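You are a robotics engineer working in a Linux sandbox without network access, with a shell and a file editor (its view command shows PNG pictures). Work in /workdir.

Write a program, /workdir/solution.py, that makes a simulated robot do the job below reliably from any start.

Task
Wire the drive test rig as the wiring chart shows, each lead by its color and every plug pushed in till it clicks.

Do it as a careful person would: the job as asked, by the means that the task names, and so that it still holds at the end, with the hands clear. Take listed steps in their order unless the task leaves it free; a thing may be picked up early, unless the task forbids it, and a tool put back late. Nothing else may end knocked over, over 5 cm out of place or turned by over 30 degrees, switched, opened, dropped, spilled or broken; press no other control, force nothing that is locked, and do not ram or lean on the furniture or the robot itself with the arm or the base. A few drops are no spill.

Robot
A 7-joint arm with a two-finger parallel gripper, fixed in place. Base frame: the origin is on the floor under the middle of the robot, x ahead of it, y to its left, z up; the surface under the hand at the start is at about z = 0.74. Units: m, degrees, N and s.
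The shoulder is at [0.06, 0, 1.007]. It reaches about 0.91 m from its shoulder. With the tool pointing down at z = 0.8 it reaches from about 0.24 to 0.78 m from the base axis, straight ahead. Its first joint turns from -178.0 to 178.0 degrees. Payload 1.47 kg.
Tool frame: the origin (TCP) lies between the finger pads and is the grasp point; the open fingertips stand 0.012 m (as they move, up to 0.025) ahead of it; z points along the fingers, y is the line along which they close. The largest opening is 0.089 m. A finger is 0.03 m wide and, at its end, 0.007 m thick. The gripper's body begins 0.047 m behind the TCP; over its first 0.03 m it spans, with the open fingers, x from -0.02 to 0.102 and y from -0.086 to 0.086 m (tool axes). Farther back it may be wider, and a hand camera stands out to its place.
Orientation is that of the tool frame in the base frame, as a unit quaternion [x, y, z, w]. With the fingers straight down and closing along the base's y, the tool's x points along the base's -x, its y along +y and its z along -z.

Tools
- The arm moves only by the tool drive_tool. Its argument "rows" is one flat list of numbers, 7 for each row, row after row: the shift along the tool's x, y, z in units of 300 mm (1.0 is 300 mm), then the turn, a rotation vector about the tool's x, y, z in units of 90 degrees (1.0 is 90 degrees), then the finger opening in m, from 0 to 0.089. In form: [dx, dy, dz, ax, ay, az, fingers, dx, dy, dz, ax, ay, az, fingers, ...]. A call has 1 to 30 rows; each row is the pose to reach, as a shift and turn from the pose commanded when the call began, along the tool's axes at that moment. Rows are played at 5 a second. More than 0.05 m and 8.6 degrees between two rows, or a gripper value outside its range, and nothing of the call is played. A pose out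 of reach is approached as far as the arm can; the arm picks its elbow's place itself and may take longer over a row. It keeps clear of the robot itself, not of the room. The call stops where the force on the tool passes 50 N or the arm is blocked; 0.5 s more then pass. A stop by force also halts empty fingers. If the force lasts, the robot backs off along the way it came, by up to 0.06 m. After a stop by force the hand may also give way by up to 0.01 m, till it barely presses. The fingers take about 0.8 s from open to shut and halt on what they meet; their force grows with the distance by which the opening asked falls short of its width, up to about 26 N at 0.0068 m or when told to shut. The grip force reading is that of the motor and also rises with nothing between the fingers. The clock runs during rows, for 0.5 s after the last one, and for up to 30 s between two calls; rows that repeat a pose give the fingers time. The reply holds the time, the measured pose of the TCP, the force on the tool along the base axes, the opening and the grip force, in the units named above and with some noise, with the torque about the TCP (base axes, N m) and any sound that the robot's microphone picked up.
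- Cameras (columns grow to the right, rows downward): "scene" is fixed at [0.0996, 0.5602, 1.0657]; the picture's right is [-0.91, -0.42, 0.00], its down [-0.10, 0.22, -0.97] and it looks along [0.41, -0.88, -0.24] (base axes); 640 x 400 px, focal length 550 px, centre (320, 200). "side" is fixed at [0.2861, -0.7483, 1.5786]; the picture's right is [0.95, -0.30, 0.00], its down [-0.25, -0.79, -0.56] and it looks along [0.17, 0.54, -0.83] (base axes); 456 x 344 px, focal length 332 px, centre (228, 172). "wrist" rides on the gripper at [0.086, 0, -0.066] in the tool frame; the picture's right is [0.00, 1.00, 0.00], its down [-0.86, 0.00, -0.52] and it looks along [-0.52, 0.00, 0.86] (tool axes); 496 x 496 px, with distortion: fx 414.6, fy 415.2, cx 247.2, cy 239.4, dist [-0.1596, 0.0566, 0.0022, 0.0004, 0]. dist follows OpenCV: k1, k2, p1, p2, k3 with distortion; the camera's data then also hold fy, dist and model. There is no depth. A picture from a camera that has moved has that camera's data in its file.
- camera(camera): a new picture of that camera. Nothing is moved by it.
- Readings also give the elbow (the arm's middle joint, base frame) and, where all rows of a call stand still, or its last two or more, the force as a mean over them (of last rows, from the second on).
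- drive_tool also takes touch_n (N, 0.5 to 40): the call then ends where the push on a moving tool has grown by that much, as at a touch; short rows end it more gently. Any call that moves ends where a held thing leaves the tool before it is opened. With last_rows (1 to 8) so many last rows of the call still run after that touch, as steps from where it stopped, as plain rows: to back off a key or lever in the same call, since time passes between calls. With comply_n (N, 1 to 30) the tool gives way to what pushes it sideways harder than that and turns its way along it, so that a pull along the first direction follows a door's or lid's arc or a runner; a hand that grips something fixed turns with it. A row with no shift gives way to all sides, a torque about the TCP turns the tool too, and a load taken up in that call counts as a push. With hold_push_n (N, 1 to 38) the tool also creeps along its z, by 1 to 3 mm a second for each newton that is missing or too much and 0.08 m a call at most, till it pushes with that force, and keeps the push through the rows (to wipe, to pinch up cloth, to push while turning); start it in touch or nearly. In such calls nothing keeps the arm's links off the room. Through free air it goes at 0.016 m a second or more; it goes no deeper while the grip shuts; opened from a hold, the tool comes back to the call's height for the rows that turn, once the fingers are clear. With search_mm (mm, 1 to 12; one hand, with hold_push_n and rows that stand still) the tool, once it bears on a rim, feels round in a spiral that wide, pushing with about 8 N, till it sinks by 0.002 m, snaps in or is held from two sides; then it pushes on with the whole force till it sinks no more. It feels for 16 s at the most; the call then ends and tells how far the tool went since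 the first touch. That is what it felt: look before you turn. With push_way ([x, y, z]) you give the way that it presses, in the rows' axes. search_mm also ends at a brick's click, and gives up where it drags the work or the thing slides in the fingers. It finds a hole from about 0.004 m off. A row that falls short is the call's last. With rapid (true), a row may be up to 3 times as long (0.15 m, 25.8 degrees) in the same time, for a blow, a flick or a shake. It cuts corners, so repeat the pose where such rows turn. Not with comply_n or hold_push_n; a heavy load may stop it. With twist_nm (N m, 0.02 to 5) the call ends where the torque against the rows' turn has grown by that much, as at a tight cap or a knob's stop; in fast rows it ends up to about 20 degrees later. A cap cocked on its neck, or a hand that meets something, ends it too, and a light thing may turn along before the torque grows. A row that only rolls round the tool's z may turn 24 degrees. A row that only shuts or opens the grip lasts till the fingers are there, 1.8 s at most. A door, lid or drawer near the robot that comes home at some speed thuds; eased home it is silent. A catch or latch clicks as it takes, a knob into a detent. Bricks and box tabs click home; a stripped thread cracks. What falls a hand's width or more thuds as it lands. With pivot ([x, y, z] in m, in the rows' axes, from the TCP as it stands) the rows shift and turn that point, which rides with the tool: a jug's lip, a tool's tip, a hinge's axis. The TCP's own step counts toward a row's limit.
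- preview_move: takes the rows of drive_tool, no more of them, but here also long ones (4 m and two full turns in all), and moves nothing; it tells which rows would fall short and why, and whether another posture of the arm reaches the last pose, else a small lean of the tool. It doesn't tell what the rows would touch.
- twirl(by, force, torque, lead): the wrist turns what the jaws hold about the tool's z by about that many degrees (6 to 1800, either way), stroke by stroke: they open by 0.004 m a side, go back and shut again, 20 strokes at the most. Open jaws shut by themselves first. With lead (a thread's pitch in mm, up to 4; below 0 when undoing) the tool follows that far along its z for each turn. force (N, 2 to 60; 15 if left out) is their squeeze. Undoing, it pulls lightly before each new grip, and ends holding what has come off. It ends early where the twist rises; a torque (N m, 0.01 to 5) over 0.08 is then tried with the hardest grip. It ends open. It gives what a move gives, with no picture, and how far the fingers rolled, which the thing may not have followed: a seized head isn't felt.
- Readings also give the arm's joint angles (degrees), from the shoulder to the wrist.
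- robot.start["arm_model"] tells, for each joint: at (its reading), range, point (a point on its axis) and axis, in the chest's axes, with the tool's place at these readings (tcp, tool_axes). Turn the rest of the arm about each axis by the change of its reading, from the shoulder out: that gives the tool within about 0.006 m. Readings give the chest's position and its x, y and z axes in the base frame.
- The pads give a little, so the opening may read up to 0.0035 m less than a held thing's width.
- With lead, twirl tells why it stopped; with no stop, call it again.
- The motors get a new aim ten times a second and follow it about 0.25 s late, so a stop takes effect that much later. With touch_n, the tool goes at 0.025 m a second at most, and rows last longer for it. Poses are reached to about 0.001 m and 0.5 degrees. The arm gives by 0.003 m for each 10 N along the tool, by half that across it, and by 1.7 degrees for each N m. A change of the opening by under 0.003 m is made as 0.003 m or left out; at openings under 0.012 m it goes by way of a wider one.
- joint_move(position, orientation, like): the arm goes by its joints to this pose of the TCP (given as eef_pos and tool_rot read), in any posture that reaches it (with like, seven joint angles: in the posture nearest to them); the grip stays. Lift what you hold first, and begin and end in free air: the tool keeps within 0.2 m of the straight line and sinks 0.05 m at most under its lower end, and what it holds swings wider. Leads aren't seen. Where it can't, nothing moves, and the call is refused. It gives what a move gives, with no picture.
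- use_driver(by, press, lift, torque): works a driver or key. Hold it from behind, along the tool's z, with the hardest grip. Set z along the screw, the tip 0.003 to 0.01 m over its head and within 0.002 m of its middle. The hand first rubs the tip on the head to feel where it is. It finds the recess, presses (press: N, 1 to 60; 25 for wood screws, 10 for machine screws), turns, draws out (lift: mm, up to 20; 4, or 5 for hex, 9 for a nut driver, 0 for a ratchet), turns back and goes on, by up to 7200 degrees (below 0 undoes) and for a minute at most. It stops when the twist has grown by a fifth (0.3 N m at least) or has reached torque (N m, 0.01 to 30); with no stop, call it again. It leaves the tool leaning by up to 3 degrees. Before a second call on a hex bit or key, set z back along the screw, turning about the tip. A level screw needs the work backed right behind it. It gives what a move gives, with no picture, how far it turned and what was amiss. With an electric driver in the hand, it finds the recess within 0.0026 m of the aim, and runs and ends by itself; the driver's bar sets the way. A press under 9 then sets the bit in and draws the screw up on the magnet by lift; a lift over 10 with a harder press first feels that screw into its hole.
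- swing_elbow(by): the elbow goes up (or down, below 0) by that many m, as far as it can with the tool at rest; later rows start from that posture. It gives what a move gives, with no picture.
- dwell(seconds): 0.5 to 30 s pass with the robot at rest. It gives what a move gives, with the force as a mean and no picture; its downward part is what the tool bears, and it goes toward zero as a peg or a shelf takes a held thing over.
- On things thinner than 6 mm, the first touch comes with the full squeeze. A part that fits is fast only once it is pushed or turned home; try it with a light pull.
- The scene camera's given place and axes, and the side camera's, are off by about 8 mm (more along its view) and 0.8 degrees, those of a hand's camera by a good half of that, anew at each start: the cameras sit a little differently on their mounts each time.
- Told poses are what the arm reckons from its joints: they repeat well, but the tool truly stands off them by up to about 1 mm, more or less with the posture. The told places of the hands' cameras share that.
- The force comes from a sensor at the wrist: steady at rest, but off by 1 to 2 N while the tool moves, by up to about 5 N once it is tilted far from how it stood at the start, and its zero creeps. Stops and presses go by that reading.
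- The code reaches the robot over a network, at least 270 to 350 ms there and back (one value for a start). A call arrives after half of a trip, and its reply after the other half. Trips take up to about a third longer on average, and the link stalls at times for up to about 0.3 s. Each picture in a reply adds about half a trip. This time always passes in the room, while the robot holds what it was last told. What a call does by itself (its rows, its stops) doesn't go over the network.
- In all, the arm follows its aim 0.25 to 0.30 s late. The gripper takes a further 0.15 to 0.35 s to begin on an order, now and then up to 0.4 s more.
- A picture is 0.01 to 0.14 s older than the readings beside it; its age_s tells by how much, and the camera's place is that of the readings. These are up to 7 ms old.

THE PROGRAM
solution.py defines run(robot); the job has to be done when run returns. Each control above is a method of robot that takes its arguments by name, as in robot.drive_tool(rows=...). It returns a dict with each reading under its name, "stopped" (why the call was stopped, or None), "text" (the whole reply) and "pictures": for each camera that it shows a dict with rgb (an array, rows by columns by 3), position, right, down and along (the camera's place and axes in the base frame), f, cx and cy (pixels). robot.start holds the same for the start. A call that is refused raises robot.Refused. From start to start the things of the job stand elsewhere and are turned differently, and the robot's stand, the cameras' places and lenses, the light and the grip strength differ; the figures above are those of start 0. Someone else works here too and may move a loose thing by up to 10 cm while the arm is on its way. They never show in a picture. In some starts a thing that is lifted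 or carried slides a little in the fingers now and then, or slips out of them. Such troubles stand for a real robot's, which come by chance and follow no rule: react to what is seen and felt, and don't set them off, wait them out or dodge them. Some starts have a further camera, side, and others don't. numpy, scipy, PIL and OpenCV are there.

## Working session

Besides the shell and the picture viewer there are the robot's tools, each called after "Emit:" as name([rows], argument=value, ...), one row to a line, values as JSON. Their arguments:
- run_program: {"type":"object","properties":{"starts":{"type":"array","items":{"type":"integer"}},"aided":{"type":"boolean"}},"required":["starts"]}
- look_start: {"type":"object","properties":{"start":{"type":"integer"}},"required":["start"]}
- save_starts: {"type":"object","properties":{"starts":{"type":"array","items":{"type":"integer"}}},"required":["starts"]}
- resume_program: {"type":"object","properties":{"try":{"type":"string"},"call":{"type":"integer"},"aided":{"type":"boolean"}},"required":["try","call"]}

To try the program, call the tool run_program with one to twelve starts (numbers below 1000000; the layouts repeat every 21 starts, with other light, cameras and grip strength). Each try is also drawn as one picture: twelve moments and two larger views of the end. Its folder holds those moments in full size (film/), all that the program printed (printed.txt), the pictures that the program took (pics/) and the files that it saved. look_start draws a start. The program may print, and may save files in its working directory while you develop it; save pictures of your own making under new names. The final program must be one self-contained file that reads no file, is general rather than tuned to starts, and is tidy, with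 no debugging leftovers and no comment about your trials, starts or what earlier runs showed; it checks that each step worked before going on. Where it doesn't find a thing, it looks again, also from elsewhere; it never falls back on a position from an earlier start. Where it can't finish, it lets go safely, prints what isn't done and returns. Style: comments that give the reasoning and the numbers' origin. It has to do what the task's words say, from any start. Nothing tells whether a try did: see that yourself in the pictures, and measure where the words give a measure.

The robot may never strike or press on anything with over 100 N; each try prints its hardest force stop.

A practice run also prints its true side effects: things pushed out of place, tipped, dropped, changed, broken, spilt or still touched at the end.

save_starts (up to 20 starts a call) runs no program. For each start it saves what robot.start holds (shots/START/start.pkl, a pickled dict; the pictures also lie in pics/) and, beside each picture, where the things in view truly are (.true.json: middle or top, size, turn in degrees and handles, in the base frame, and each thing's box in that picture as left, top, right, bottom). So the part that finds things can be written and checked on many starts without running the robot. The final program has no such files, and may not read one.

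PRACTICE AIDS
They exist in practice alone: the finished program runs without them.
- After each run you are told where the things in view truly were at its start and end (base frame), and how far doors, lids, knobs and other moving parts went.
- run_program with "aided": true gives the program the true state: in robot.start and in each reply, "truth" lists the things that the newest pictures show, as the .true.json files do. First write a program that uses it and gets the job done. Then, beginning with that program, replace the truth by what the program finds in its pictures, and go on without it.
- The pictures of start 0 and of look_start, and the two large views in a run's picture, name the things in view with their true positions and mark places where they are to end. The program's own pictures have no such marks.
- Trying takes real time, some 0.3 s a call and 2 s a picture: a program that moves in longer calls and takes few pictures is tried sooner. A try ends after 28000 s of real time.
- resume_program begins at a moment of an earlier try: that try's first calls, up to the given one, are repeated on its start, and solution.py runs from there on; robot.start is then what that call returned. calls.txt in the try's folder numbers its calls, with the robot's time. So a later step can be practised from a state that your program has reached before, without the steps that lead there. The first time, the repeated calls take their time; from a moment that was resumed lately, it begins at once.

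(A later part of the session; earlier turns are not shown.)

View /workdir/v/scene0.png

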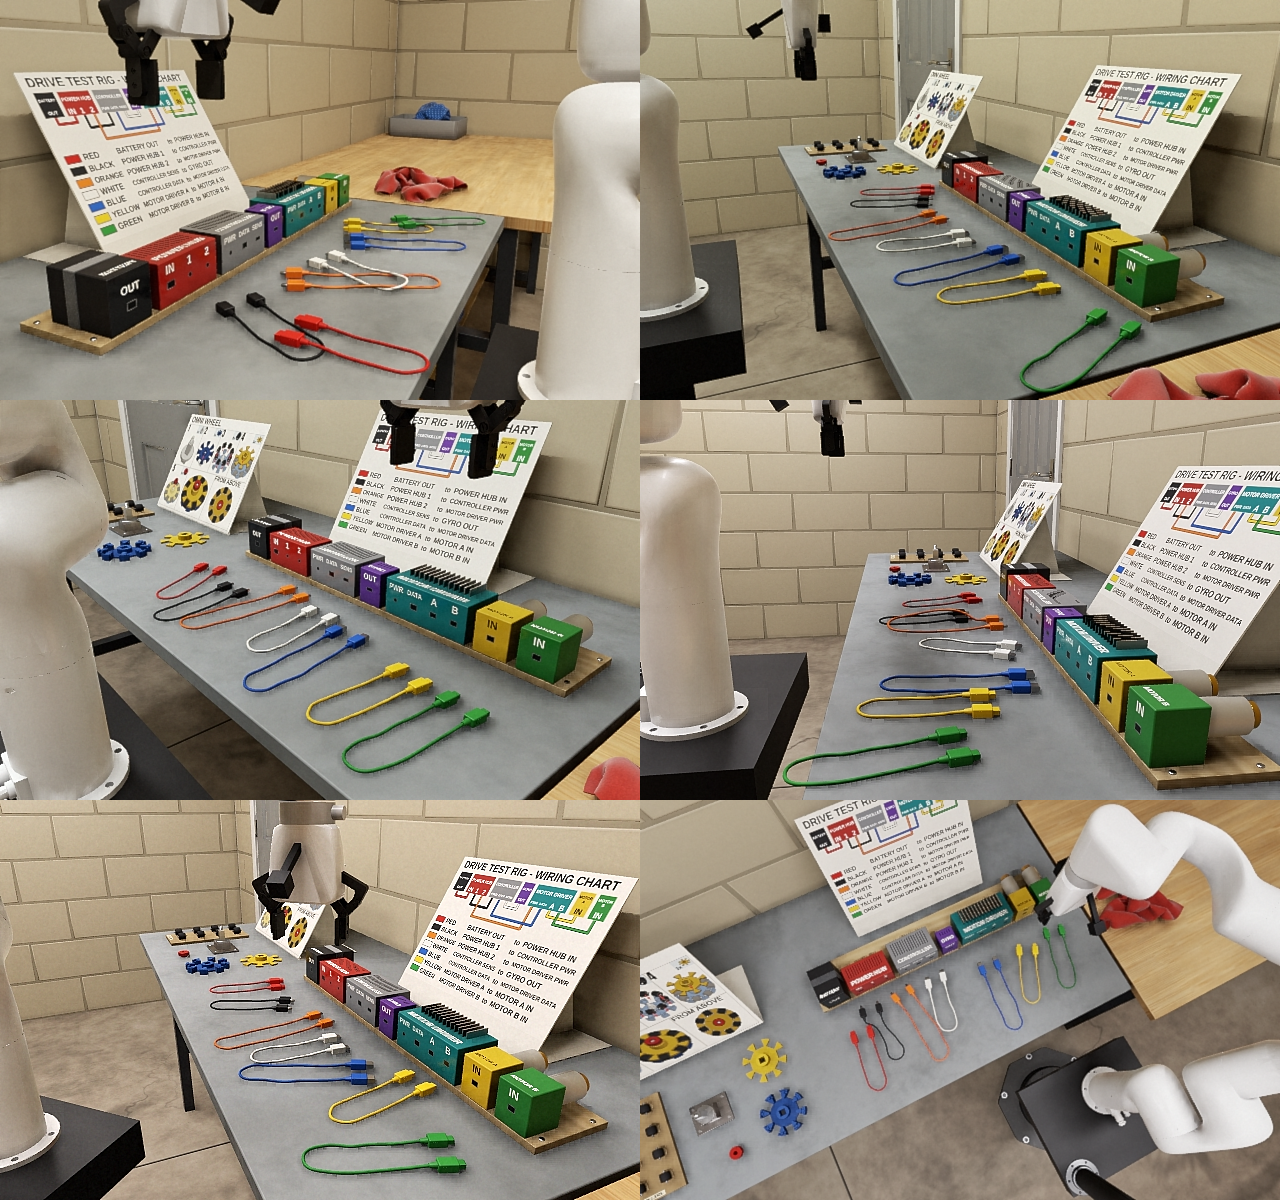

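View /workdir/v/side.png

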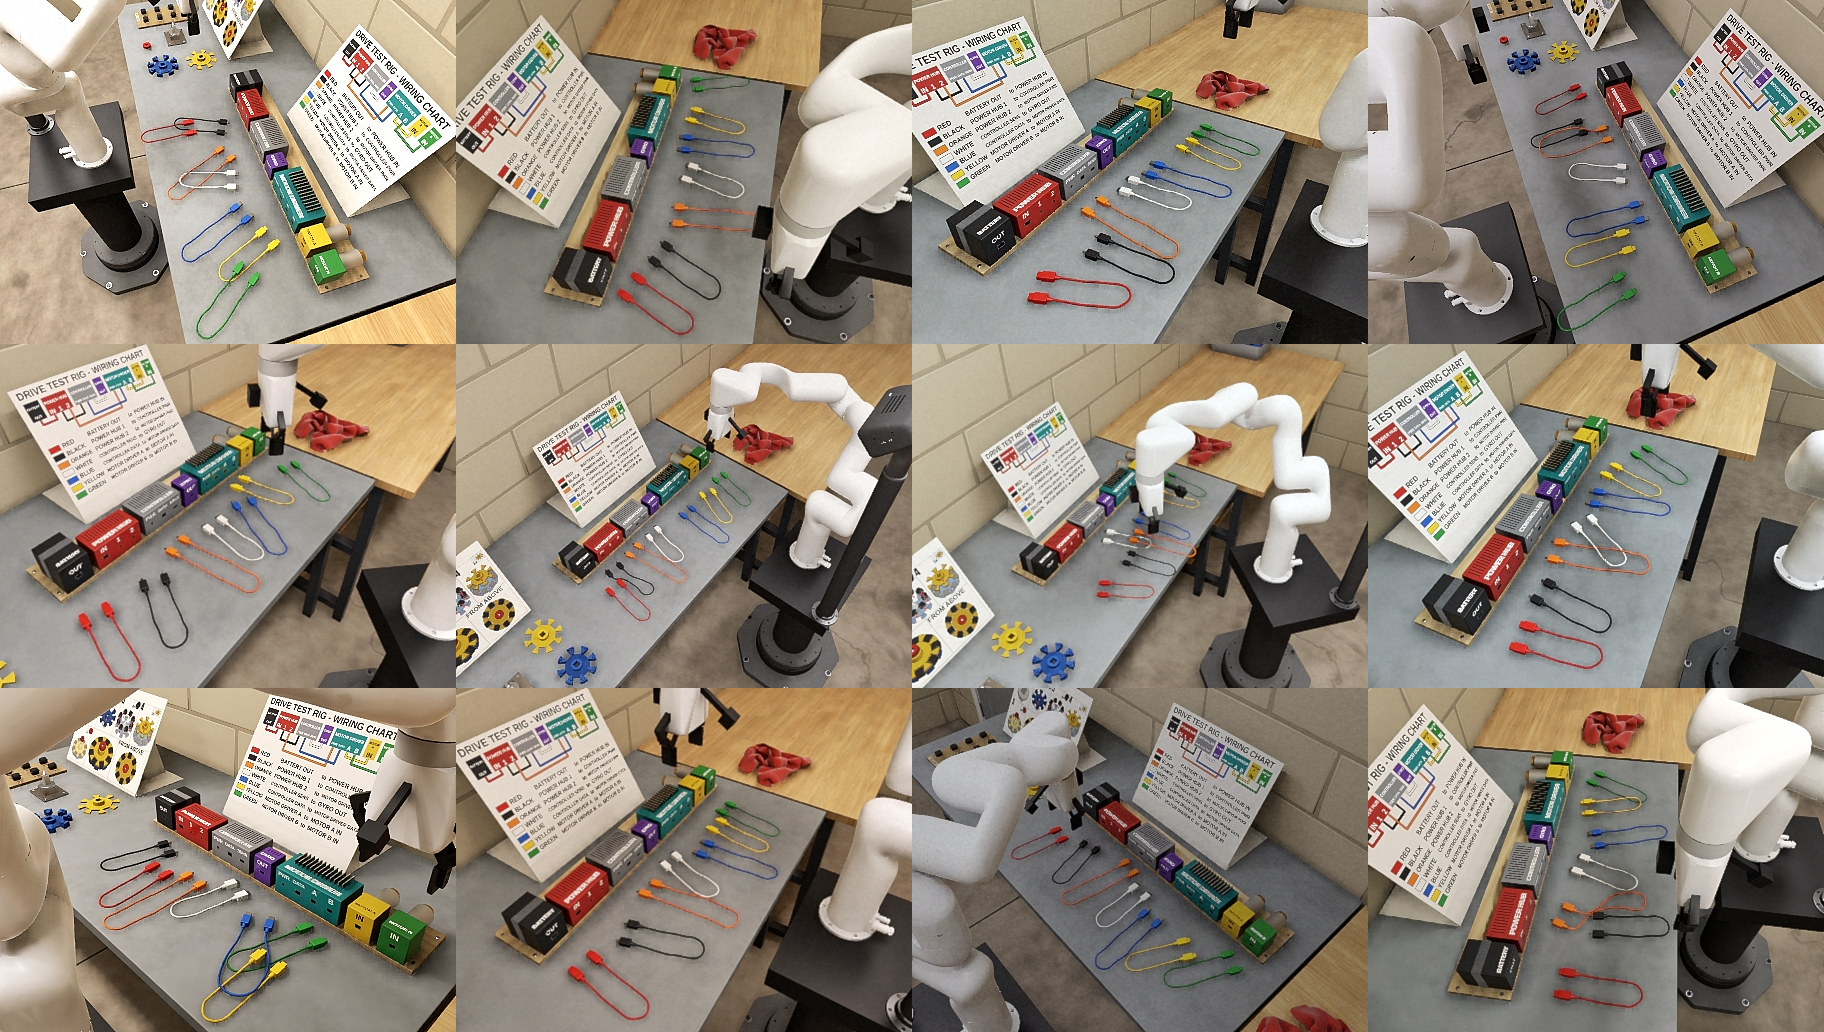

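View /workdir/v/wrist.png

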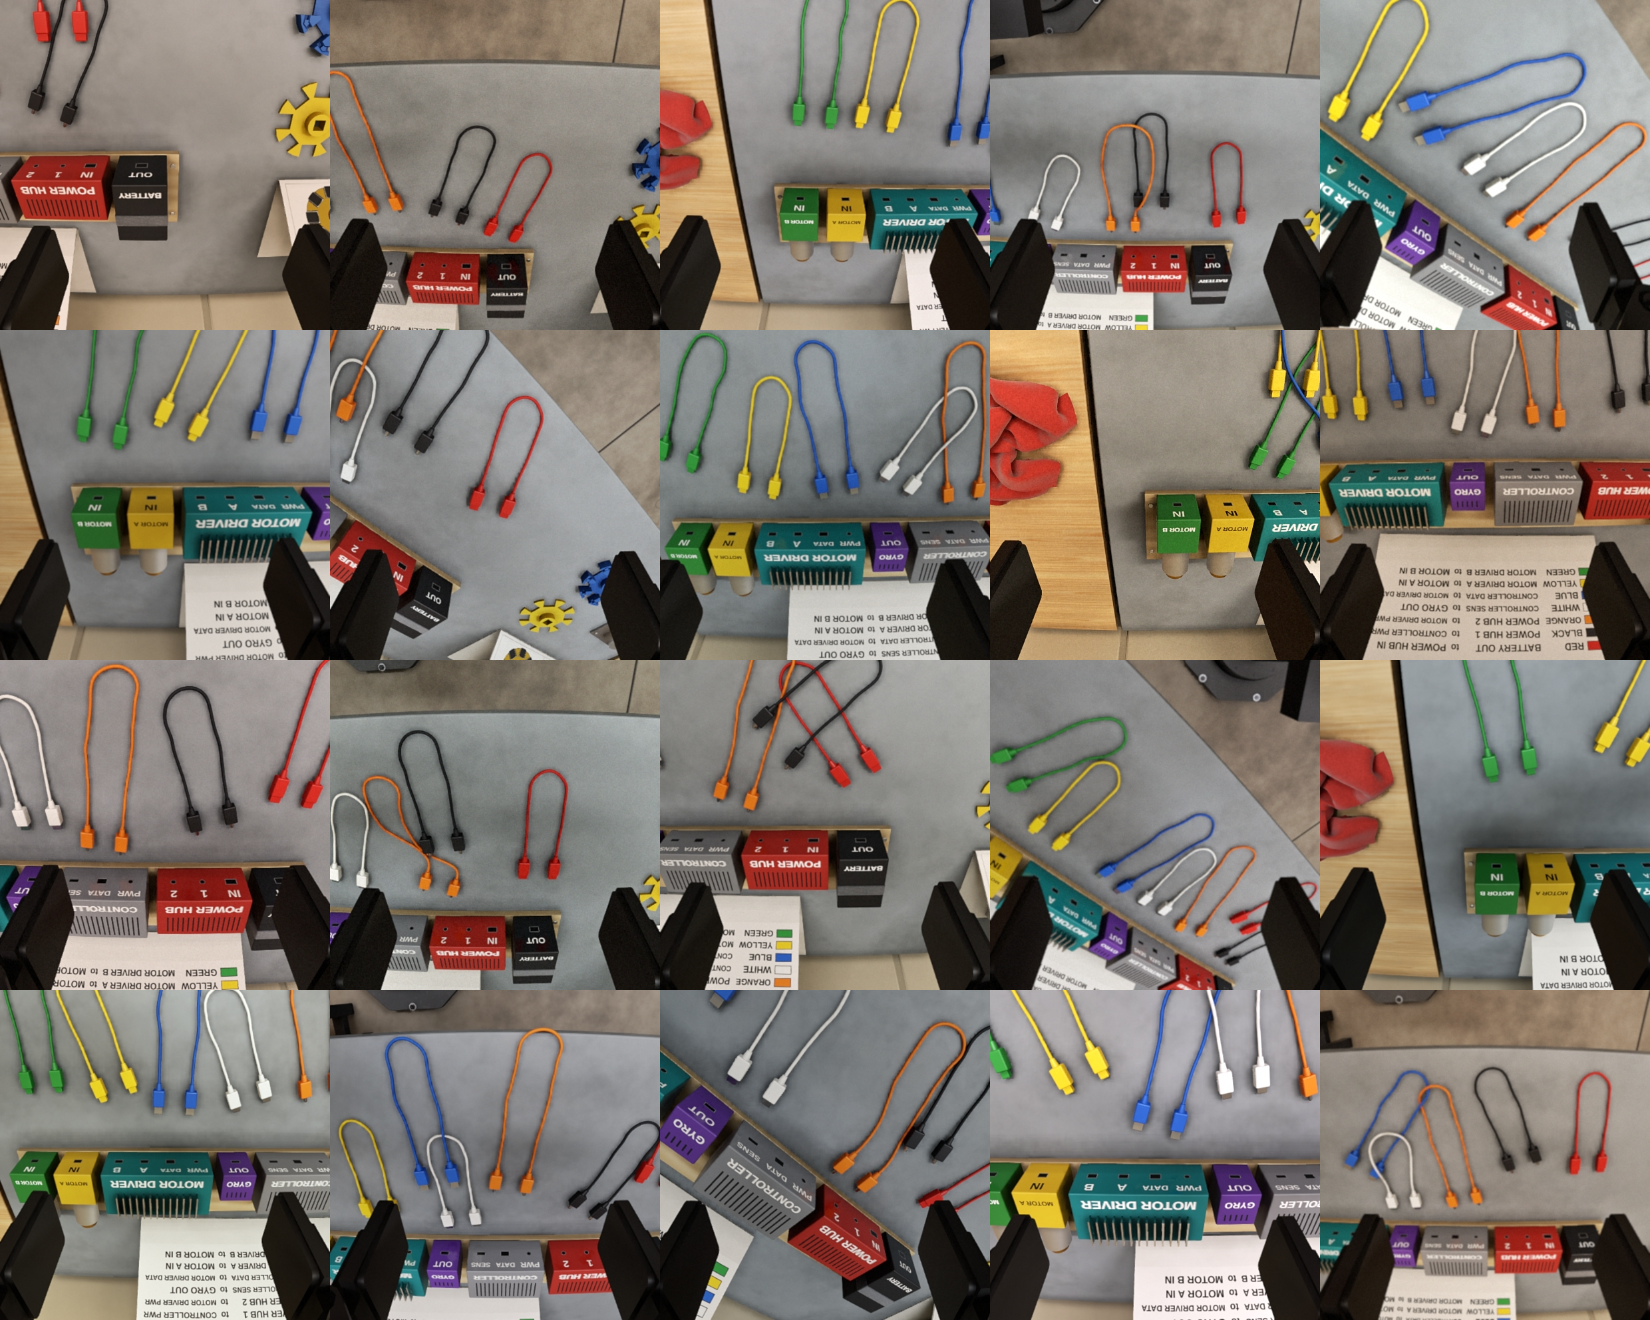

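View /workdir/v/scene6.png

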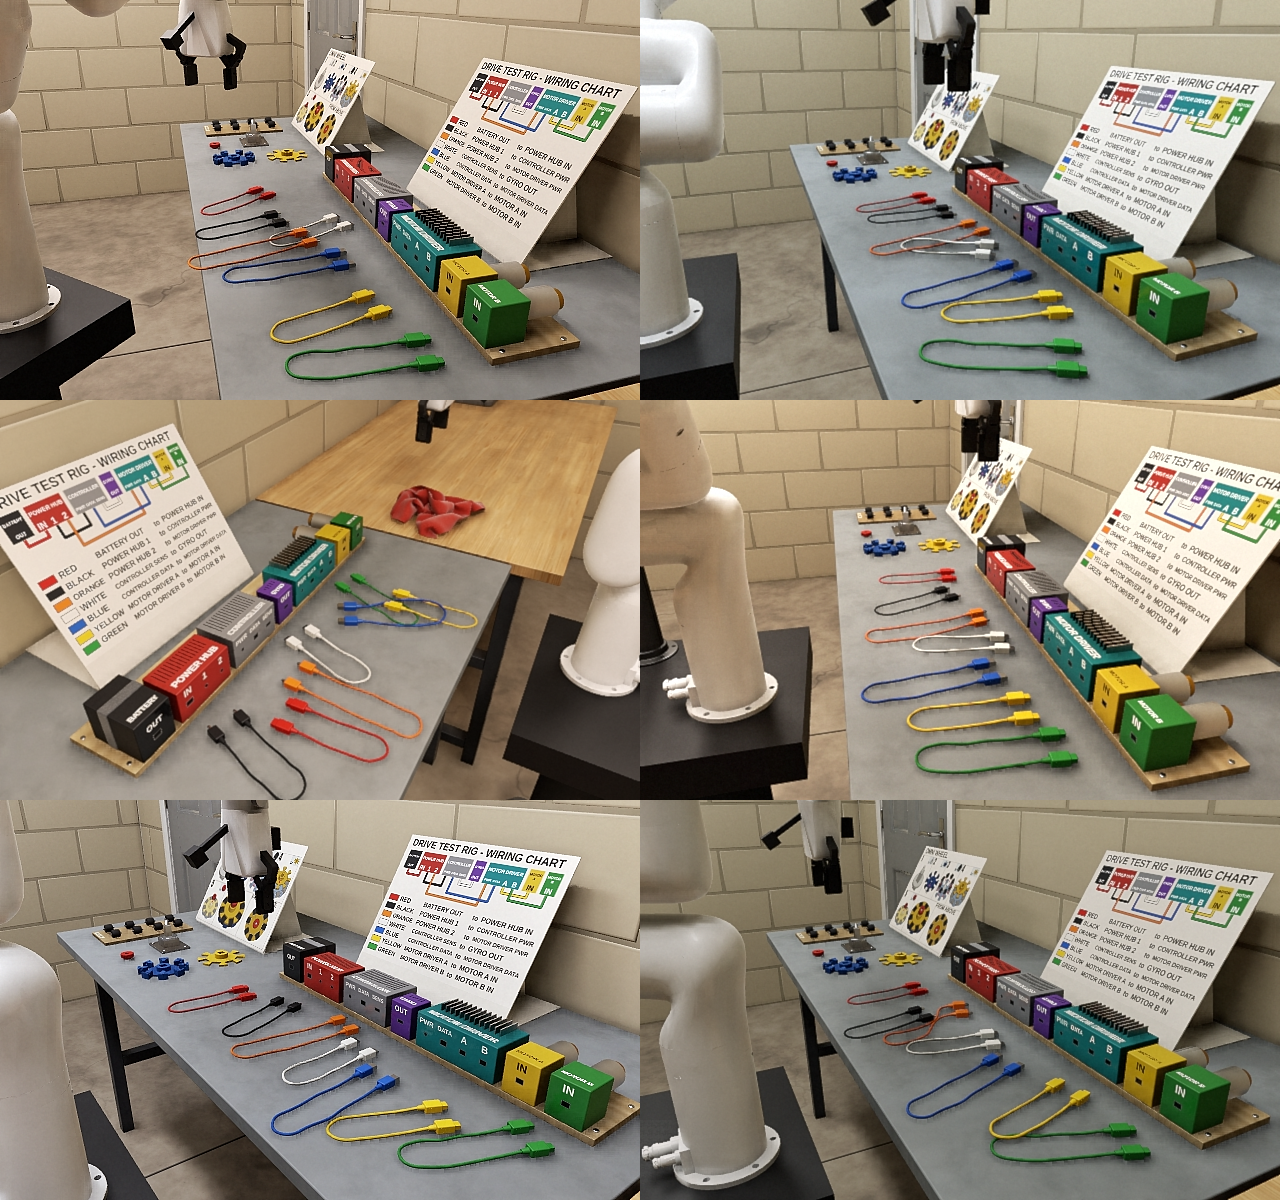

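View /workdir/v/scene12.png

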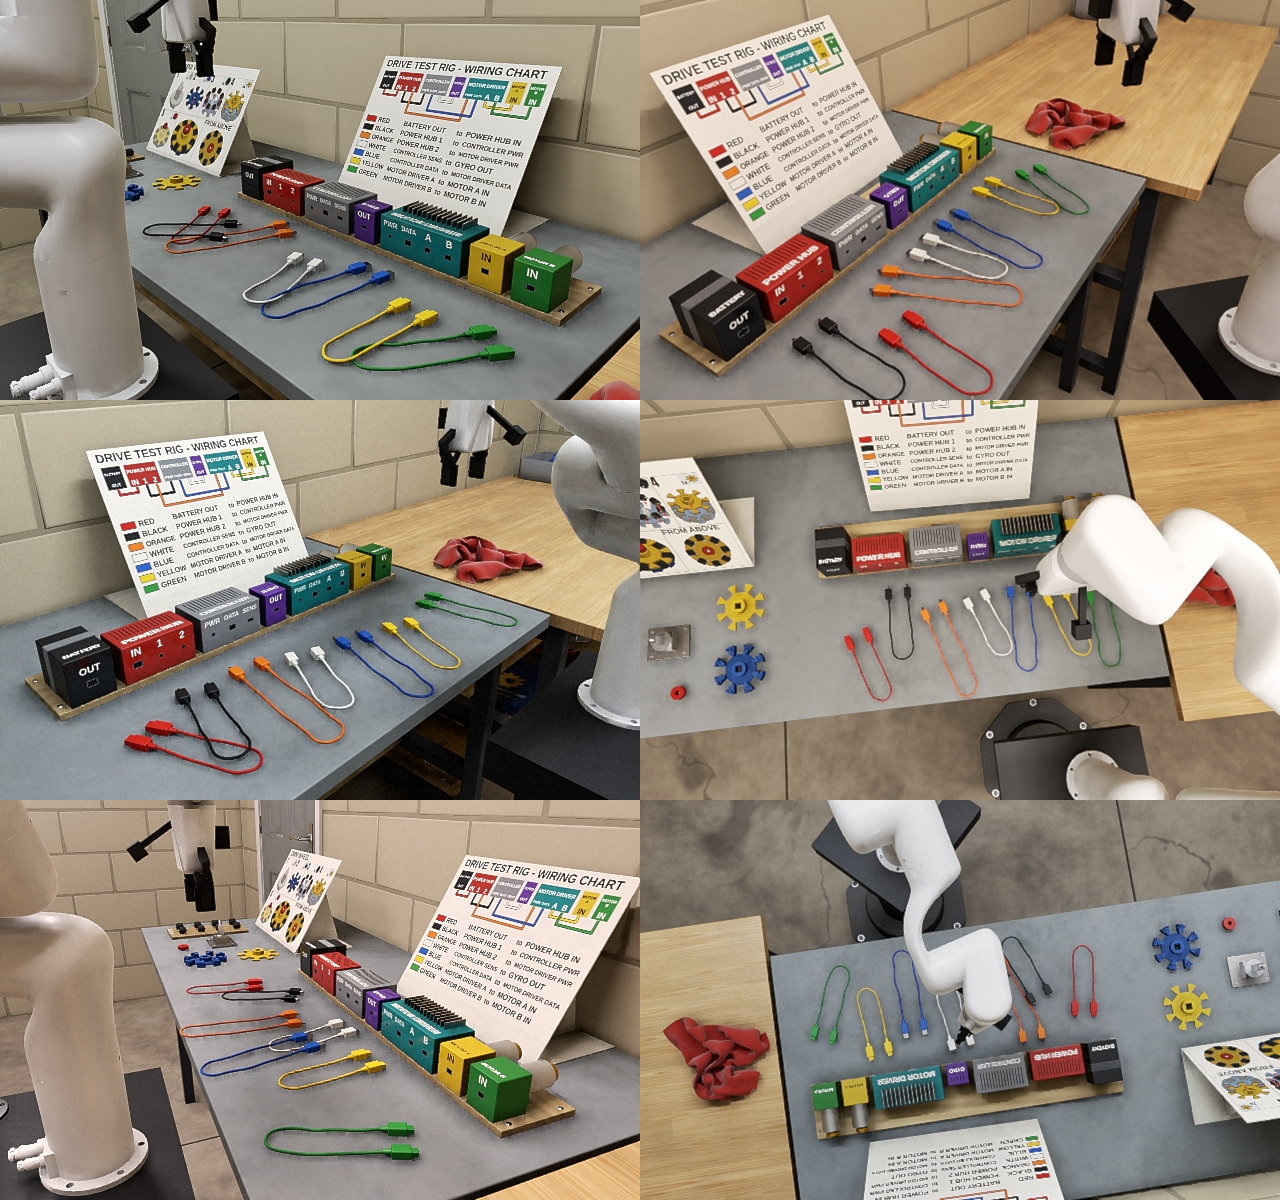

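Emit:
save_starts(starts=[20,21,22,23,42,43])

```text
shots/20: start.pkl, pics/000_scene.true.json, pics/000_wrist.true.json, pics/000_side.true.json
shots/21: start.pkl, pics/000_scene.true.json, pics/000_wrist.true.json, pics/000_side.true.json
shots/22: start.pkl, pics/000_scene.true.json, pics/000_wrist.true.json, pics/000_side.true.json
shots/23: start.pkl, pics/000_scene.true.json, pics/000_wrist.true.json, pics/000_side.true.json
shots/42: start.pkl, pics/000_scene.true.json, pics/000_wrist.true.json, pics/000_side.true.json
shots/43: start.pkl, pics/000_scene.true.json, pics/000_wrist.true.json, pics/000_side.true.json
```

```bash
cd /workdir; python3 -c "
import json
for i in list(range(20)):
    t=json.load(open(f'shots/{i}/pics/000_scene.true.json'))['things']
    print(i,len(t),' | '.join(f\"{x['name'][:3]} {x['centre'][0]:.2f},{x['centre'][1]:.2f},{x['centre'][2]:.3f} y{x['yaw']:.0f} t{x['tilt']}\" for x in t if 'plug' in x['name']), set(x['name'] for x in t if 'plug' not in x['name'] and 'lead' not in x['name']))
" | cut -c1-520
```

```text
0 16 red 0.38,0.03,0.747 y-93 t88 | red 0.38,-0.01,0.746 y-93 t90 | bla 0.50,0.00,0.746 y-117 t90 | bla 0.47,-0.04,0.746 y-117 t90 | ora 0.45,-0.11,0.746 y-65 t90 | ora 0.47,-0.16,0.746 y-64 t90 | whi 0.46,-0.21,0.747 y-110 t87 | whi 0.44,-0.26,0.746 y-109 t90 | blu 0.43,-0.33,0.746 y-67 t90 | blu 0.45,-0.37,0.746 y-67 t90 set()
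1 16 red 0.61,0.42,0.746 y-110 t90 | red 0.59,0.38,0.746 y-110 t90 | bla 0.57,0.33,0.746 y-112 t90 | bla 0.55,0.28,0.746 y-112 t90 | ora 0.54,0.22,0.746 y-81 t90 | ora 0.55,0.17,0.746 y-81 t90 | whi 0.55,0.08,0.746 y-99 t90 | whi 0.54,0.03,0.746 y-99 t90 | blu 0.58,-0.02,0.746 y-83 t90 | blu 0.59,-0.07,0.746 y-83 t90 set()
2 16 red 0.48,0.49,0.746 y-65 t90 | red 0.50,0.44,0.746 y-65 t90 | bla 0.47,0.36,0.746 y-83 t90 | bla 0.47,0.31,0.746 y-83 t90 | ora 0.55,0.26,0.746 y-96 t90 | ora 0.54,0.21,0.746 y-96 t90 | whi 0.52,0.16,0.746 y-83 t90 | whi 0.52,0.11,0.746 y-83 t90 | blu 0.50,0.07,0.746 y-84 t90 | blu 0.51,0.02,0.746 y-84 t90 set()
3 16 red 0.48,0.56,0.746 y-81 t90 | red 0.49,0.51,0.746 y-81 t90 | bla 0.45,0.41,0.746 y-90 t90 | bla 0.45,0.36,0.746 y-90 t90 | ora 0.51,0.35,0.747 y-91 t90 | ora 0.51,0.31,0.746 y-92 t90 | whi 0.51,0.20,0.746 y-117 t90 | whi 0.48,0.16,0.746 y-117 t90 | blu 0.49,0.07,0.746 y-97 t90 | blu 0.49,0.02,0.746 y-97 t90 set()
4 16 red 0.77,-0.05,0.746 y-150 t90 | red 0.72,-0.08,0.746 y-150 t90 | bla 0.65,-0.13,0.746 y-163 t90 | bla 0.61,-0.15,0.746 y-163 t90 | ora 0.59,-0.23,0.746 y-129 t90 | ora 0.56,-0.27,0.746 y-129 t90 | whi 0.50,-0.30,0.746 y-142 t90 | whi 0.46,-0.33,0.746 y-142 t90 | blu 0.42,-0.38,0.746 y-162 t90 | blu 0.38,-0.39,0.746 y-162 t90 set()
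5 16 red 0.50,0.56,0.746 y-97 t90 | red 0.49,0.51,0.746 y-97 t90 | bla 0.56,0.51,0.746 y-100 t90 | bla 0.55,0.46,0.746 y-100 t90 | ora 0.56,0.41,0.746 y-77 t90 | ora 0.56,0.36,0.746 y-81 t90 | whi 0.55,0.30,0.746 y-104 t90 | whi 0.55,0.25,0.746 y-103 t90 | blu 0.52,0.14,0.746 y-94 t90 | blu 0.52,0.09,0.746 y-94 t90 set()
6 16 red 0.64,-0.03,0.746 y-108 t90 | red 0.62,-0.07,0.746 y-108 t90 | bla 0.54,-0.14,0.746 y-125 t90 | bla 0.51,-0.18,0.746 y-125 t90 | ora 0.49,-0.24,0.747 y-123 t88 | ora 0.46,-0.28,0.746 y-124 t90 | whi 0.58,-0.26,0.746 y-117 t90 | whi 0.56,-0.30,0.746 y-117 t90 | blu 0.45,-0.34,0.746 y-135 t90 | blu 0.41,-0.37,0.746 y-135 t90 set()
7 16 red 0.56,0.42,0.746 y-83 t90 | red 0.57,0.37,0.746 y-83 t90 | bla 0.58,0.31,0.746 y-97 t90 | bla 0.58,0.27,0.746 y-97 t90 | ora 0.60,0.20,0.746 y-84 t90 | ora 0.61,0.15,0.746 y-77 t90 | whi 0.59,0.09,0.747 y-119 t88 | whi 0.57,0.05,0.746 y-121 t90 | blu 0.58,-0.01,0.746 y-80 t90 | blu 0.59,-0.05,0.746 y-80 t90 set()
8 16 red 0.47,0.38,0.746 y-87 t90 | red 0.47,0.33,0.746 y-87 t90 | bla 0.56,0.44,0.746 y-108 t90 | bla 0.54,0.40,0.746 y-108 t90 | ora 0.51,0.29,0.746 y-92 t90 | ora 0.51,0.24,0.746 y-92 t90 | whi 0.56,0.20,0.746 y-105 t90 | whi 0.55,0.15,0.746 y-105 t90 | blu 0.50,0.09,0.746 y-61 t90 | blu 0.52,0.05,0.746 y-61 t90 set()
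9 16 red 0.48,0.43,0.746 y-97 t90 | red 0.47,0.39,0.746 y-98 t90 | bla 0.45,0.32,0.746 y-73 t90 | bla 0.46,0.28,0.746 y-73 t90 | ora 0.49,0.19,0.746 y-83 t90 | ora 0.48,0.15,0.746 y-79 t90 | whi 0.50,0.08,0.746 y-108 t90 | whi 0.49,0.04,0.746 y-107 t90 | blu 0.45,-0.00,0.746 y-86 t90 | blu 0.45,-0.05,0.746 y-86 t90 set()
10 16 red 0.54,0.43,0.746 y-99 t90 | red 0.53,0.38,0.746 y-99 t90 | bla 0.57,0.33,0.746 y-75 t90 | bla 0.58,0.28,0.746 y-75 t90 | ora 0.62,0.18,0.746 y-98 t90 | ora 0.61,0.13,0.746 y-98 t90 | whi 0.57,0.09,0.746 y-88 t90 | whi 0.58,0.04,0.746 y-88 t90 | blu 0.54,0.00,0.746 y-85 t90 | blu 0.54,-0.04,0.746 y-85 t90 set()
11 16 red 0.50,0.48,0.746 y-92 t90 | red 0.50,0.43,0.746 y-92 t90 | bla 0.45,0.33,0.746 y-83 t90 | bla 0.46,0.28,0.746 y-83 t90 | ora 0.55,0.32,0.746 y-108 t90 | ora 0.53,0.27,0.746 y-108 t90 | whi 0.53,0.16,0.746 y-106 t90 | whi 0.52,0.12,0.746 y-106 t90 | blu 0.48,0.07,0.746 y-72 t90 | blu 0.50,0.02,0.746 y-72 t90 set()
12 16 red 0.44,0.41,0.746 y-55 t90 | red 0.47,0.37,0.746 y-55 t90 | bla 0.44,0.31,0.747 y-131 t88 | bla 0.39,0.27,0.748 y-140 t85 | ora 0.51,0.23,0.746 y-112 t90 | ora 0.49,0.19,0.746 y-115 t90 | whi 0.43,0.09,0.746 y-71 t90 | whi 0.44,0.05,0.746 y-71 t90 | blu 0.48,-0.01,0.746 y-101 t90 | blu 0.49,-0.06,0.746 y-95 t90 set()
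13 16 red 0.59,-0.12,0.746 y-143 t90 | red 0.55,-0.15,0.746 y-143 t90 | bla 0.71,-0.14,0.746 y-139 t90 | bla 0.68,-0.17,0.746 y-140 t90 | ora 0.59,-0.23,0.746 y-111 t90 | ora 0.57,-0.27,0.746 y-111 t90 | whi 0.52,-0.30,0.746 y-128 t90 | whi 0.49,-0.34,0.746 y-128 t90 | blu 0.46,-0.38,0.746 y-143 t90 | blu 0.42,-0.41,0.746 y-143 t90 set()
14 16 red 0.48,0.55,0.746 y-65 t90 | red 0.49,0.52,0.746 y-60 t90 | bla 0.54,0.45,0.746 y-104 t90 | bla 0.52,0.41,0.746 y-105 t90 | ora 0.53,0.36,0.746 y-96 t90 | ora 0.52,0.31,0.746 y-96 t90 | whi 0.50,0.26,0.746 y-112 t90 | whi 0.48,0.22,0.746 y-112 t90 | blu 0.48,0.16,0.746 y-104 t90 | blu 0.47,0.11,0.746 y-104 t90 set()
15 16 red 0.43,0.54,0.746 y-72 t90 | red 0.45,0.49,0.746 y-72 t90 | bla 0.55,0.43,0.746 y-91 t90 | bla 0.55,0.39,0.746 y-91 t90 | ora 0.49,0.35,0.746 y-72 t90 | ora 0.50,0.30,0.746 y-72 t90 | whi 0.50,0.24,0.746 y-69 t90 | whi 0.52,0.19,0.746 y-69 t90 | blu 0.52,0.13,0.746 y-92 t90 | blu 0.52,0.08,0.746 y-92 t90 set()
16 16 red 0.43,0.56,0.746 y-105 t90 | red 0.41,0.52,0.746 y-105 t90 | bla 0.50,0.46,0.746 y-124 t90 | bla 0.47,0.42,0.746 y-124 t90 | ora 0.44,0.33,0.746 y-98 t90 | ora 0.43,0.29,0.746 y-98 t90 | whi 0.51,0.25,0.746 y-83 t90 | whi 0.51,0.20,0.746 y-83 t90 | blu 0.42,0.22,0.747 y-82 t88 | blu 0.43,0.17,0.746 y-83 t90 set()
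17 16 red 0.70,-0.04,0.746 y-144 t90 | red 0.66,-0.07,0.746 y-144 t90 | bla 0.58,-0.07,0.746 y-115 t90 | bla 0.56,-0.12,0.746 y-115 t90 | ora 0.63,-0.17,0.746 y-134 t90 | ora 0.60,-0.21,0.746 y-134 t90 | whi 0.50,-0.29,0.746 y-127 t90 | whi 0.47,-0.33,0.746 y-128 t90 | blu 0.38,-0.33,0.746 y-133 t90 | blu 0.35,-0.37,0.746 y-133 t90 set()
18 16 red 0.43,0.28,0.746 y-99 t90 | red 0.42,0.24,0.746 y-99 t90 | bla 0.47,0.19,0.746 y-95 t90 | bla 0.47,0.14,0.746 y-95 t90 | ora 0.43,0.08,0.746 y-67 t90 | ora 0.45,0.04,0.746 y-67 t90 | whi 0.44,-0.03,0.746 y-78 t90 | whi 0.45,-0.07,0.747 y-76 t88 | blu 0.50,-0.12,0.746 y-101 t90 | blu 0.49,-0.17,0.746 y-105 t90 set()
19 16 red 0.46,0.52,0.746 y-85 t90 | red 0.46,0.47,0.746 y-85 t90 | bla 0.44,0.39,0.746 y-68 t90 | bla 0.46,0.35,0.746 y-68 t90 | ora 0.54,0.29,0.746 y-77 t90 | ora 0.55,0.25,0.746 y-78 t90 | whi 0.55,0.18,0.746 y-86 t90 | whi 0.55,0.13,0.746 y-86 t90 | blu 0.48,0.11,0.746 y-126 t90 | blu 0.46,0.07,0.746 y-126 t90 set()
```

```bash
cd /workdir; cat > solution.py <<'EOF'
import numpy as np, pickle, time
from scipy.spatial.transform import Rotation as Rot
DOWN = Rot.from_quat([0,1,0,0])
def orient(yaw, pitch=0):
    # pitch>0: fingers lean forward (toward the rig)
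    return Rot.from_euler('z', yaw, degrees=True)*Rot.from_euler('y', -pitch, degrees=True)*DOWN
def run(robot):
    st={'r':robot.start}; shots=[]
    def go(p,R,g=0.089):
        r=st['r']; p0=np.array(r['eef_pos']); R0=Rot.from_quat(r['tool_rot'])
        d=R0.inv().apply(np.array(p)-p0); w=(R0.inv()*R).as_rotvec(degrees=True)
        n=int(max(1,np.ceil(np.linalg.norm(d)/0.04),np.ceil(np.linalg.norm(w)/7)))
        rows=[]
        for i in list(range(1,n+1))+[n]:
            rows+=list(d*i/n/0.3)+list(w*i/n/90)+[g]
        r=robot.drive_tool(rows=[float(x) for x in rows]); st['r']=r
        print('go',np.round(p,4),r['eef_pos'],r['tool_rot'],r['stopped'],r['time_s'],list(r['pictures']))
        return r
    def pic():
        r=robot.camera(camera='wrist'); shots.append(r); return r
    r=go([0.44,0.0,0.95],orient(0)); print(r['text']); print(r.keys())
    r=pic(); print(r['text']); print(r.keys())
    # sockets from the front
    for y in (0.07,-0.03,-0.13,-0.23,-0.33,-0.43,-0.53):
        go([0.52,y,0.84],orient(0,15)); pic()
    for y in (-0.5,-0.35,-0.2,-0.05):
        go([0.50,y,0.88],orient(0,0)); pic()
    go([0.50,-0.2,0.92],orient(0,45)); pic()
    go([0.50,-0.2,0.92],orient(0,0))
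    # plugs from close
    for x,y in ((0.376,0.01),(0.485,-0.02),(0.462,-0.135),(0.45,-0.233),(0.445,-0.348),(0.485,-0.46),(0.42,-0.53)):
        go([x+0.03,y,0.80],orient(0,-5)); pic()
    pickle.dump(shots,open('shots.pkl','wb'))
EOF
```

```text
(no output)
```

Emit:
run_program(starts=[0], aided=true)

```text
start 0: the program ran to its end; ended at 47 s after 41 calls; force stops 0; side effects: none; picture: runs/003_start0/film.png
truly, at the start (base frame, m): red lead middle [0.282, 0.014, 0.743]; red plug middle [0.377, 0.033, 0.747], turned -93.0 degrees; red plug middle [0.375, -0.015, 0.746], turned -93.0 degrees; black lead middle [0.397, 0.023, 0.743]; black plug middle [0.496, 0.001, 0.746], turned -117.0 degrees; black plug middle [0.475, -0.042, 0.746], turned -117.0 degrees; orange lead middle [0.349, -0.193, 0.743]; orange plug middle [0.449, -0.114, 0.746], turned -65.0 degrees; orange plug middle [0.475, -0.157, 0.746], turned -64.0 degrees; white lead middle [0.363, -0.204, 0.745]; white plug middle [0.458, -0.21, 0.747], turned -110.0 degrees; white plug middle [0.444, -0.257, 0.746], turned -109.0 degrees; blue lead middle [0.338, -0.394, 0.743]; blue plug middle [0.435, -0.326, 0.746], turned -67.0 degrees; blue plug middle [0.454, -0.37, 0.746], turned -67.0 degrees; yellow lead middle [0.399, -0.478, 0.743]
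truly, at the end (base frame, m): red lead middle [0.282, 0.014, 0.743]; red plug middle [0.377, 0.033, 0.747], turned -93.0 degrees; red plug middle [0.375, -0.015, 0.746], turned -93.0 degrees; black lead middle [0.397, 0.023, 0.743]; black plug middle [0.496, 0.001, 0.746], turned -117.0 degrees; black plug middle [0.475, -0.042, 0.746], turned -117.0 degrees; orange lead middle [0.349, -0.193, 0.743]; orange plug middle [0.449, -0.114, 0.746], turned -65.0 degrees; orange plug middle [0.475, -0.157, 0.746], turned -64.0 degrees; white lead middle [0.363, -0.204, 0.745]; white plug middle [0.458, -0.21, 0.747], turned -110.0 degrees; white plug middle [0.444, -0.257, 0.746], turned -109.0 degrees; blue lead middle [0.338, -0.394, 0.743]; blue plug middle [0.435, -0.326, 0.746], turned -67.0 degrees; blue plug middle [0.454, -0.37, 0.746], turned -67.0 degrees; yellow lead middle [0.399, -0.478, 0.743]
ool_rot: [0.001, 1.0, 0.0, 0.001]
ft_force: [0.2, 0.4, 0.0]
ft_torque: [-0.06, 0.03, 0.0]
finger_gap: 0.0888
grasp_force: 0.0
joint angles: [78.0, -46.4, -64.4, 133.4, -42.4, 75.7, -144.4]
elbow: [0.0661, -0.2021, 1.2259]
joints allow a turn about the tool's z of: [350.0, -40.0]
chest position: [0.0001, 0.0, 1.007]
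chest axes: [[1.0, -0.0001, 0.0], [0.0001, 1.0, 0.0], [0.0, 0.0, 1.0]]
dict_keys(['stopped', 'text', 'time_s', 'eef_pos', 'tool_rot', 'ft_force', 'ft_torque', 'finger_gap', 'grasp_force', 'joint angles', 'elbow', "joints allow a turn about the tool's z of", 'chest position', 'chest axes', 'truth', 'pictures'])
taken
dict_keys(['stopped', 'text', 'taken', 'truth', 'pictures'])
go [0.52 0.07 0.84] [0.5196, 0.0703, 0.8404] [-0.001, 0.992, 0.001, 0.13] None 4.5 []
go [ 0.52 -0.03  0.84] [0.5199, -0.0308, 0.84] [-0.001, 0.992, 0.001, 0.13] None 6.7 []
go [ 0.52 -0.13  0.84] [0.52, -0.1297, 0.8399] [0.001, 0.991, -0.002, 0.13] None 8.9 []
go [ 0.52 -0.23  0.84] [0.5198, -0.2304, 0.84] [0.0, 0.992, 0.0, 0.13] None 11.2 []
go [ 0.52 -0.33  0.84] [0.5195, -0.3299, 0.8398] [-0.001, 0.991, 0.0, 0.132] None 13.4 []
go [ 0.52 -0.43  0.84] [0.5195, -0.3427, 0.8397] [0.002, 0.991, 0.001, 0.133] None 15.1 []
go [ 0.52 -0.53  0.84] [0.5197, -0.3436, 0.8398] [0.003, 0.991, 0.0, 0.133] None 16.6 []
go [ 0.5  -0.5   0.88] [0.5195, -0.3449, 0.8402] [0.006, 0.992, -0.002, 0.13] None 18.2 []
go [ 0.5  -0.35  0.88] [0.515, -0.3466, 0.8459] [0.009, 0.994, 0.0, 0.11] None 19.8 []
go [ 0.5  -0.2   0.88] [0.4987, -0.2004, 0.8806] [-0.001, 1.0, 0.0, 0.0] None 22.2 []
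go [ 0.5  -0.05  0.88] [0.5008, -0.0496, 0.8797] [-0.001, 1.0, 0.001, 0.0] None 24.8 []
go [ 0.5  -0.2   0.92] [0.4999, -0.2008, 0.9204] [0.0, 0.924, -0.001, 0.381] None 27.8 []
go [ 0.5  -0.2   0.92] [0.4998, -0.2, 0.9202] [0.002, 1.0, -0.002, -0.002] None 30.8 []
go [0.406 0.01  0.8  ] [0.4054, 0.0107, 0.7997] [-0.002, 0.999, 0.002, -0.039] None 33.2 []
go [ 0.515 -0.02   0.8  ] [0.5154, -0.0201, 0.7994] [-0.001, 0.999, 0.001, -0.045] None 35.4 []
go [ 0.492 -0.135  0.8  ] [0.4917, -0.1354, 0.8012] [0.0, 0.999, 0.001, -0.045] None 37.7 []
go [ 0.48  -0.233  0.8  ] [0.4794, -0.2329, 0.8] [-0.001, 0.999, -0.003, -0.043] None 39.9 []
go [ 0.475 -0.348  0.8  ] [0.4744, -0.3469, 0.8001] [0.005, 0.999, -0.001, -0.044] None 42.7 []
go [ 0.515 -0.46   0.8  ] [0.4744, -0.3466, 0.8003] [0.005, 0.999, -0.001, -0.044] None 44.3 []
go [ 0.45 -0.53  0.8 ] [0.473, -0.3483, 0.7992] [0.01, 0.999, -0.001, -0.044] None 45.9 []
```

```bash
cd /workdir; ls runs/003_start0 runs/003_start0/*/ | head -80; head -c 1500 runs/003_start0/printed.txt; cat runs/003_start0/calls.txt | cut -c1-200 | head -30
```

```text
runs/003_start0:
calls.txt
film
film.png
pics
printed.txt
shots.pkl
solution.py

runs/003_start0/film/:
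00_0s.png
01_7s.png
02_7s.png
03_13s.png
04_19s.png
05_25s.png
06_25s.png
07_31s.png
08_38s.png
09_43s.png
10_43s.png
11_47s.png

runs/003_start0/pics/:
000_scene.json
000_scene.png
000_side.json
000_side.png
000_wrist.json
000_wrist.png
002_wrist.json
002_wrist.png
004_wrist.json
004_wrist.png
007_wrist.json
007_wrist.png
009_wrist.json
009_wrist.png
011_wrist.json
011_wrist.png
014_wrist.json
014_wrist.png
016_wrist.json
016_wrist.png
018_wrist.json
018_wrist.png
020_wrist.json
020_wrist.png
023_wrist.json
023_wrist.png
025_wrist.json
025_wrist.png
028_wrist.json
028_wrist.png
030_wrist.json
030_wrist.png
034_wrist.json
034_wrist.png
036_wrist.json
036_wrist.png
039_wrist.json
039_wrist.png
041_wrist.json
041_wrist.png
043_wrist.json
043_wrist.png
046_wrist.json
046_wrist.png
048_wrist.json
048_wrist.png
go [0.44 0.   0.95] [0.4399, 0.0002, 0.9496] [0.001, 1.0, 0.0, 0.001] None 1.9 []
time_s: 1.9
eef_pos: [0.4399, 0.0002, 0.9496]
tool_rot: [0.001, 1.0, 0.0, 0.001]
ft_force: [0.2, 0.4, 0.0]
ft_torque: [-0.06, 0.03, 0.0]
finger_gap: 0.0888
grasp_force: 0.0
joint angles: [78.0, -46.4, -64.4, 133.4, -42.4, 75.7, -144.4]
elbow: [0.0661, -0.2021, 1.2259]
joints allow a turn about the tool's z of: [350.0, -40.0]
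chest position: [0.0001, 0.0, 1.007]
chest axes: [[1.0, -0.0001, 0.0], [0.0001, 1.0, 0.0], [0.0, 0.0, 1.0]]
dict_keys(['stopped', 'text', 'time_s', 'eef_pos', 'tool_rot', 'ft_force', 'ft_torque', 'finger_gap', 'grasp_force', 'joint angles', 'elbow', "joints allow a turn about the tool's z of", 'chest position', 'chest axes', 'truth', 'pictures'])
taken
dict_keys(['stopped', 'text', 'taken', 'truth', 'pictures'])
go [0.52 0.07 0.84] [0.5196, 0.0703, 0.8404] [-0.001, 0.992, 0.001, 0.13] None 4.5 []
go [ 0.52 -0.03  0.84] [0.5199, -0.0308, 0.84] [-0.001, 0.992, 0.001, 0.13] None 6.7 []
go [ 0.52 -0.13  0.84] [0.52, -0.1297, 0.8399] [0.001, 0.991, -0.002, 0.13] None 8.9 []
go [ 0.52 -0.23  0.84] [0.5198, -0.2304, 0.84] [0.0, 0.992, 0.0, 0.13] None 11.2 []
go [ 0.52 -0.33  0.84] [0.5195, -0.3299, 0.8398] [-0.001, 0.991, 0.0, 0.132] None 13.4 []
go [ 0.52 -0.43  0.84] [0.5195, -0.3427, 0.8397] [0.002, 0.991, 0.001, 0.133] None 15.1 []
go [ 0.52 -0.53  0.84] [0.5197, -0.3436, 0.8398] [0.003, 0.991, 0.0, 0.133] None 16.6 []
go [ 0.5  -0.5   0.88] [0.5195, -0.3449, 0.8402] [0.006, 0.1 1.9 s drive_tool
2 2.3 s camera
3 4.5 s drive_tool
4 4.8 s camera
5 6.7 s drive_tool
6 7.1 s camera
7 8.9 s drive_tool
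8 9.4 s camera
9 11.2 s drive_tool
10 11.5 s camera
11 13.4 s drive_tool
12 13.7 s camera
13 15.1 s drive_tool
14 15.4 s camera
15 16.6 s drive_tool
16 17.0 s camera
17 18.2 s drive_tool
18 18.6 s camera
19 19.8 s drive_tool
20 20.2 s camera
21 22.2 s drive_tool
22 22.6 s camera
23 24.8 s drive_tool
24 25.2 s camera
25 27.8 s drive_tool
26 28.1 s camera
27 30.8 s drive_tool
28 33.2 s drive_tool
29 33.6 s camera
30 35.4 s drive_tool
```

View /workdir/runs/003_start0/film.png

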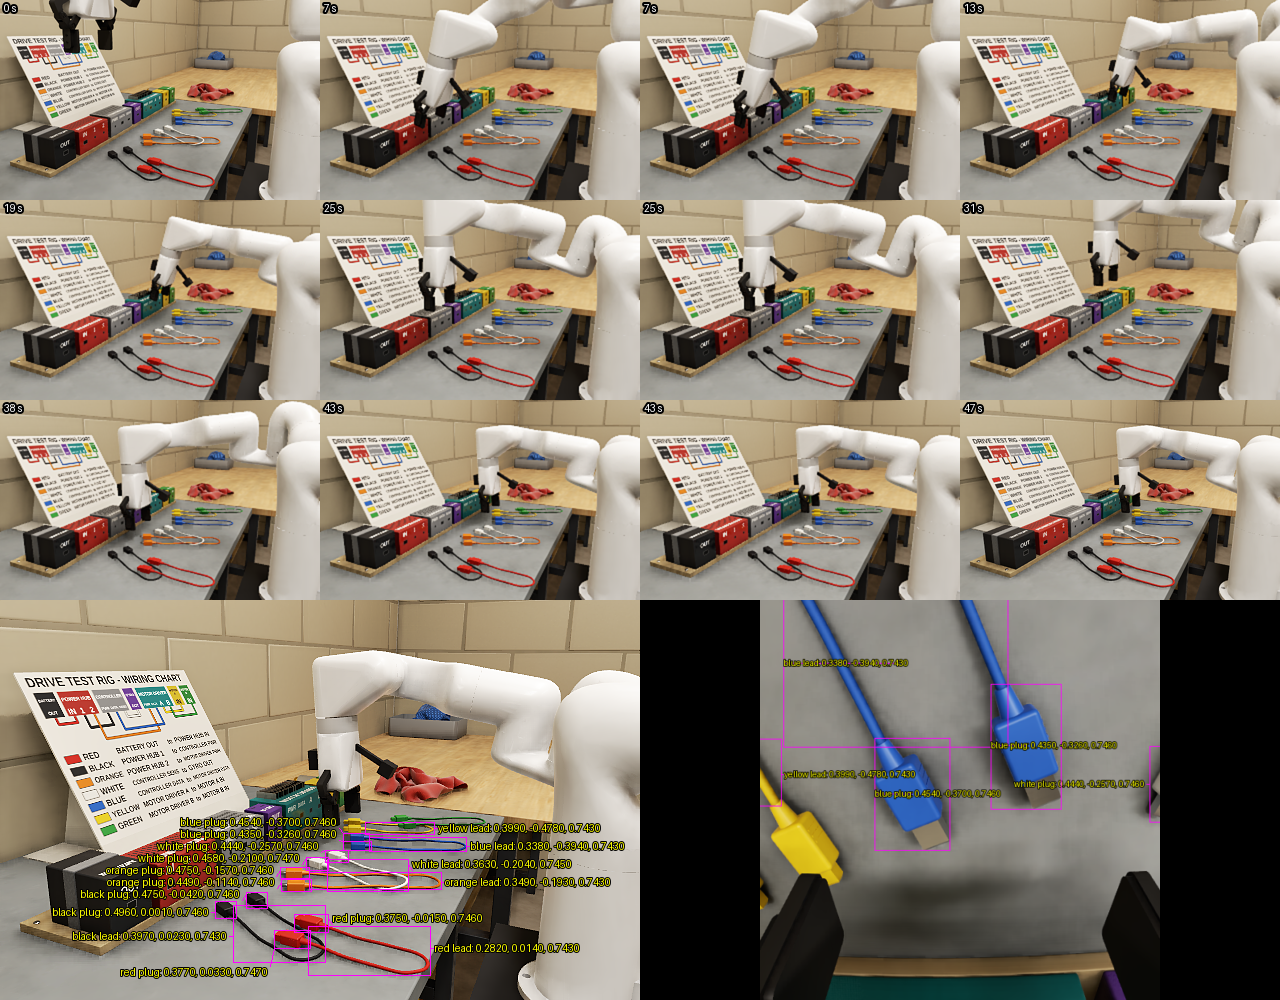

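```bash
cd /workdir; cat > mont.py <<'EOF'
import sys,cv2,numpy as np,glob
def mont(files,out,cols=3,s=1.0,crop=None,labels=None):
    ims=[]
    for i,f in enumerate(files):
        im=cv2.imread(f) if isinstance(f,str) else f[...,::-1].copy()
        if crop: im=im[crop[1]:crop[3],crop[0]:crop[2]]
        im=cv2.resize(im,None,fx=s,fy=s,interpolation=cv2.INTER_CUBIC if s>1 else cv2.INTER_AREA)
        t=labels[i] if labels else (f.split('/')[-1][:12] if isinstance(f,str) else str(i))
        cv2.putText(im,str(t),(3,14),0,0.5,(255,0,255),1)
        ims.append(im)
    h=max(i.shape[0] for i in ims); w=max(i.shape[1] for i in ims)
    ims=[cv2.copyMakeBorder(i,0,h-i.shape[0],0,w-i.shape[1],0) for i in ims]
    while len(ims)%cols: ims.append(ims[0]*0)
    cv2.imwrite(out,np.vstack([np.hstack(ims[j:j+cols]) for j in range(0,len(ims),cols)]))
if __name__=='__main__':
    mont(sys.argv[4:],sys.argv[1],int(sys.argv[2]),float(sys.argv[3]))
EOF
P=runs/003_start0/pics; python3 mont.py v/a.png 3 1.1 $P/{004,007,009,011,014,030}_wrist.png; python3 mont.py v/b.png 3 1.1 $P/{034,036,039,041,043,028}_wrist.png
```

```text
(no output)
```

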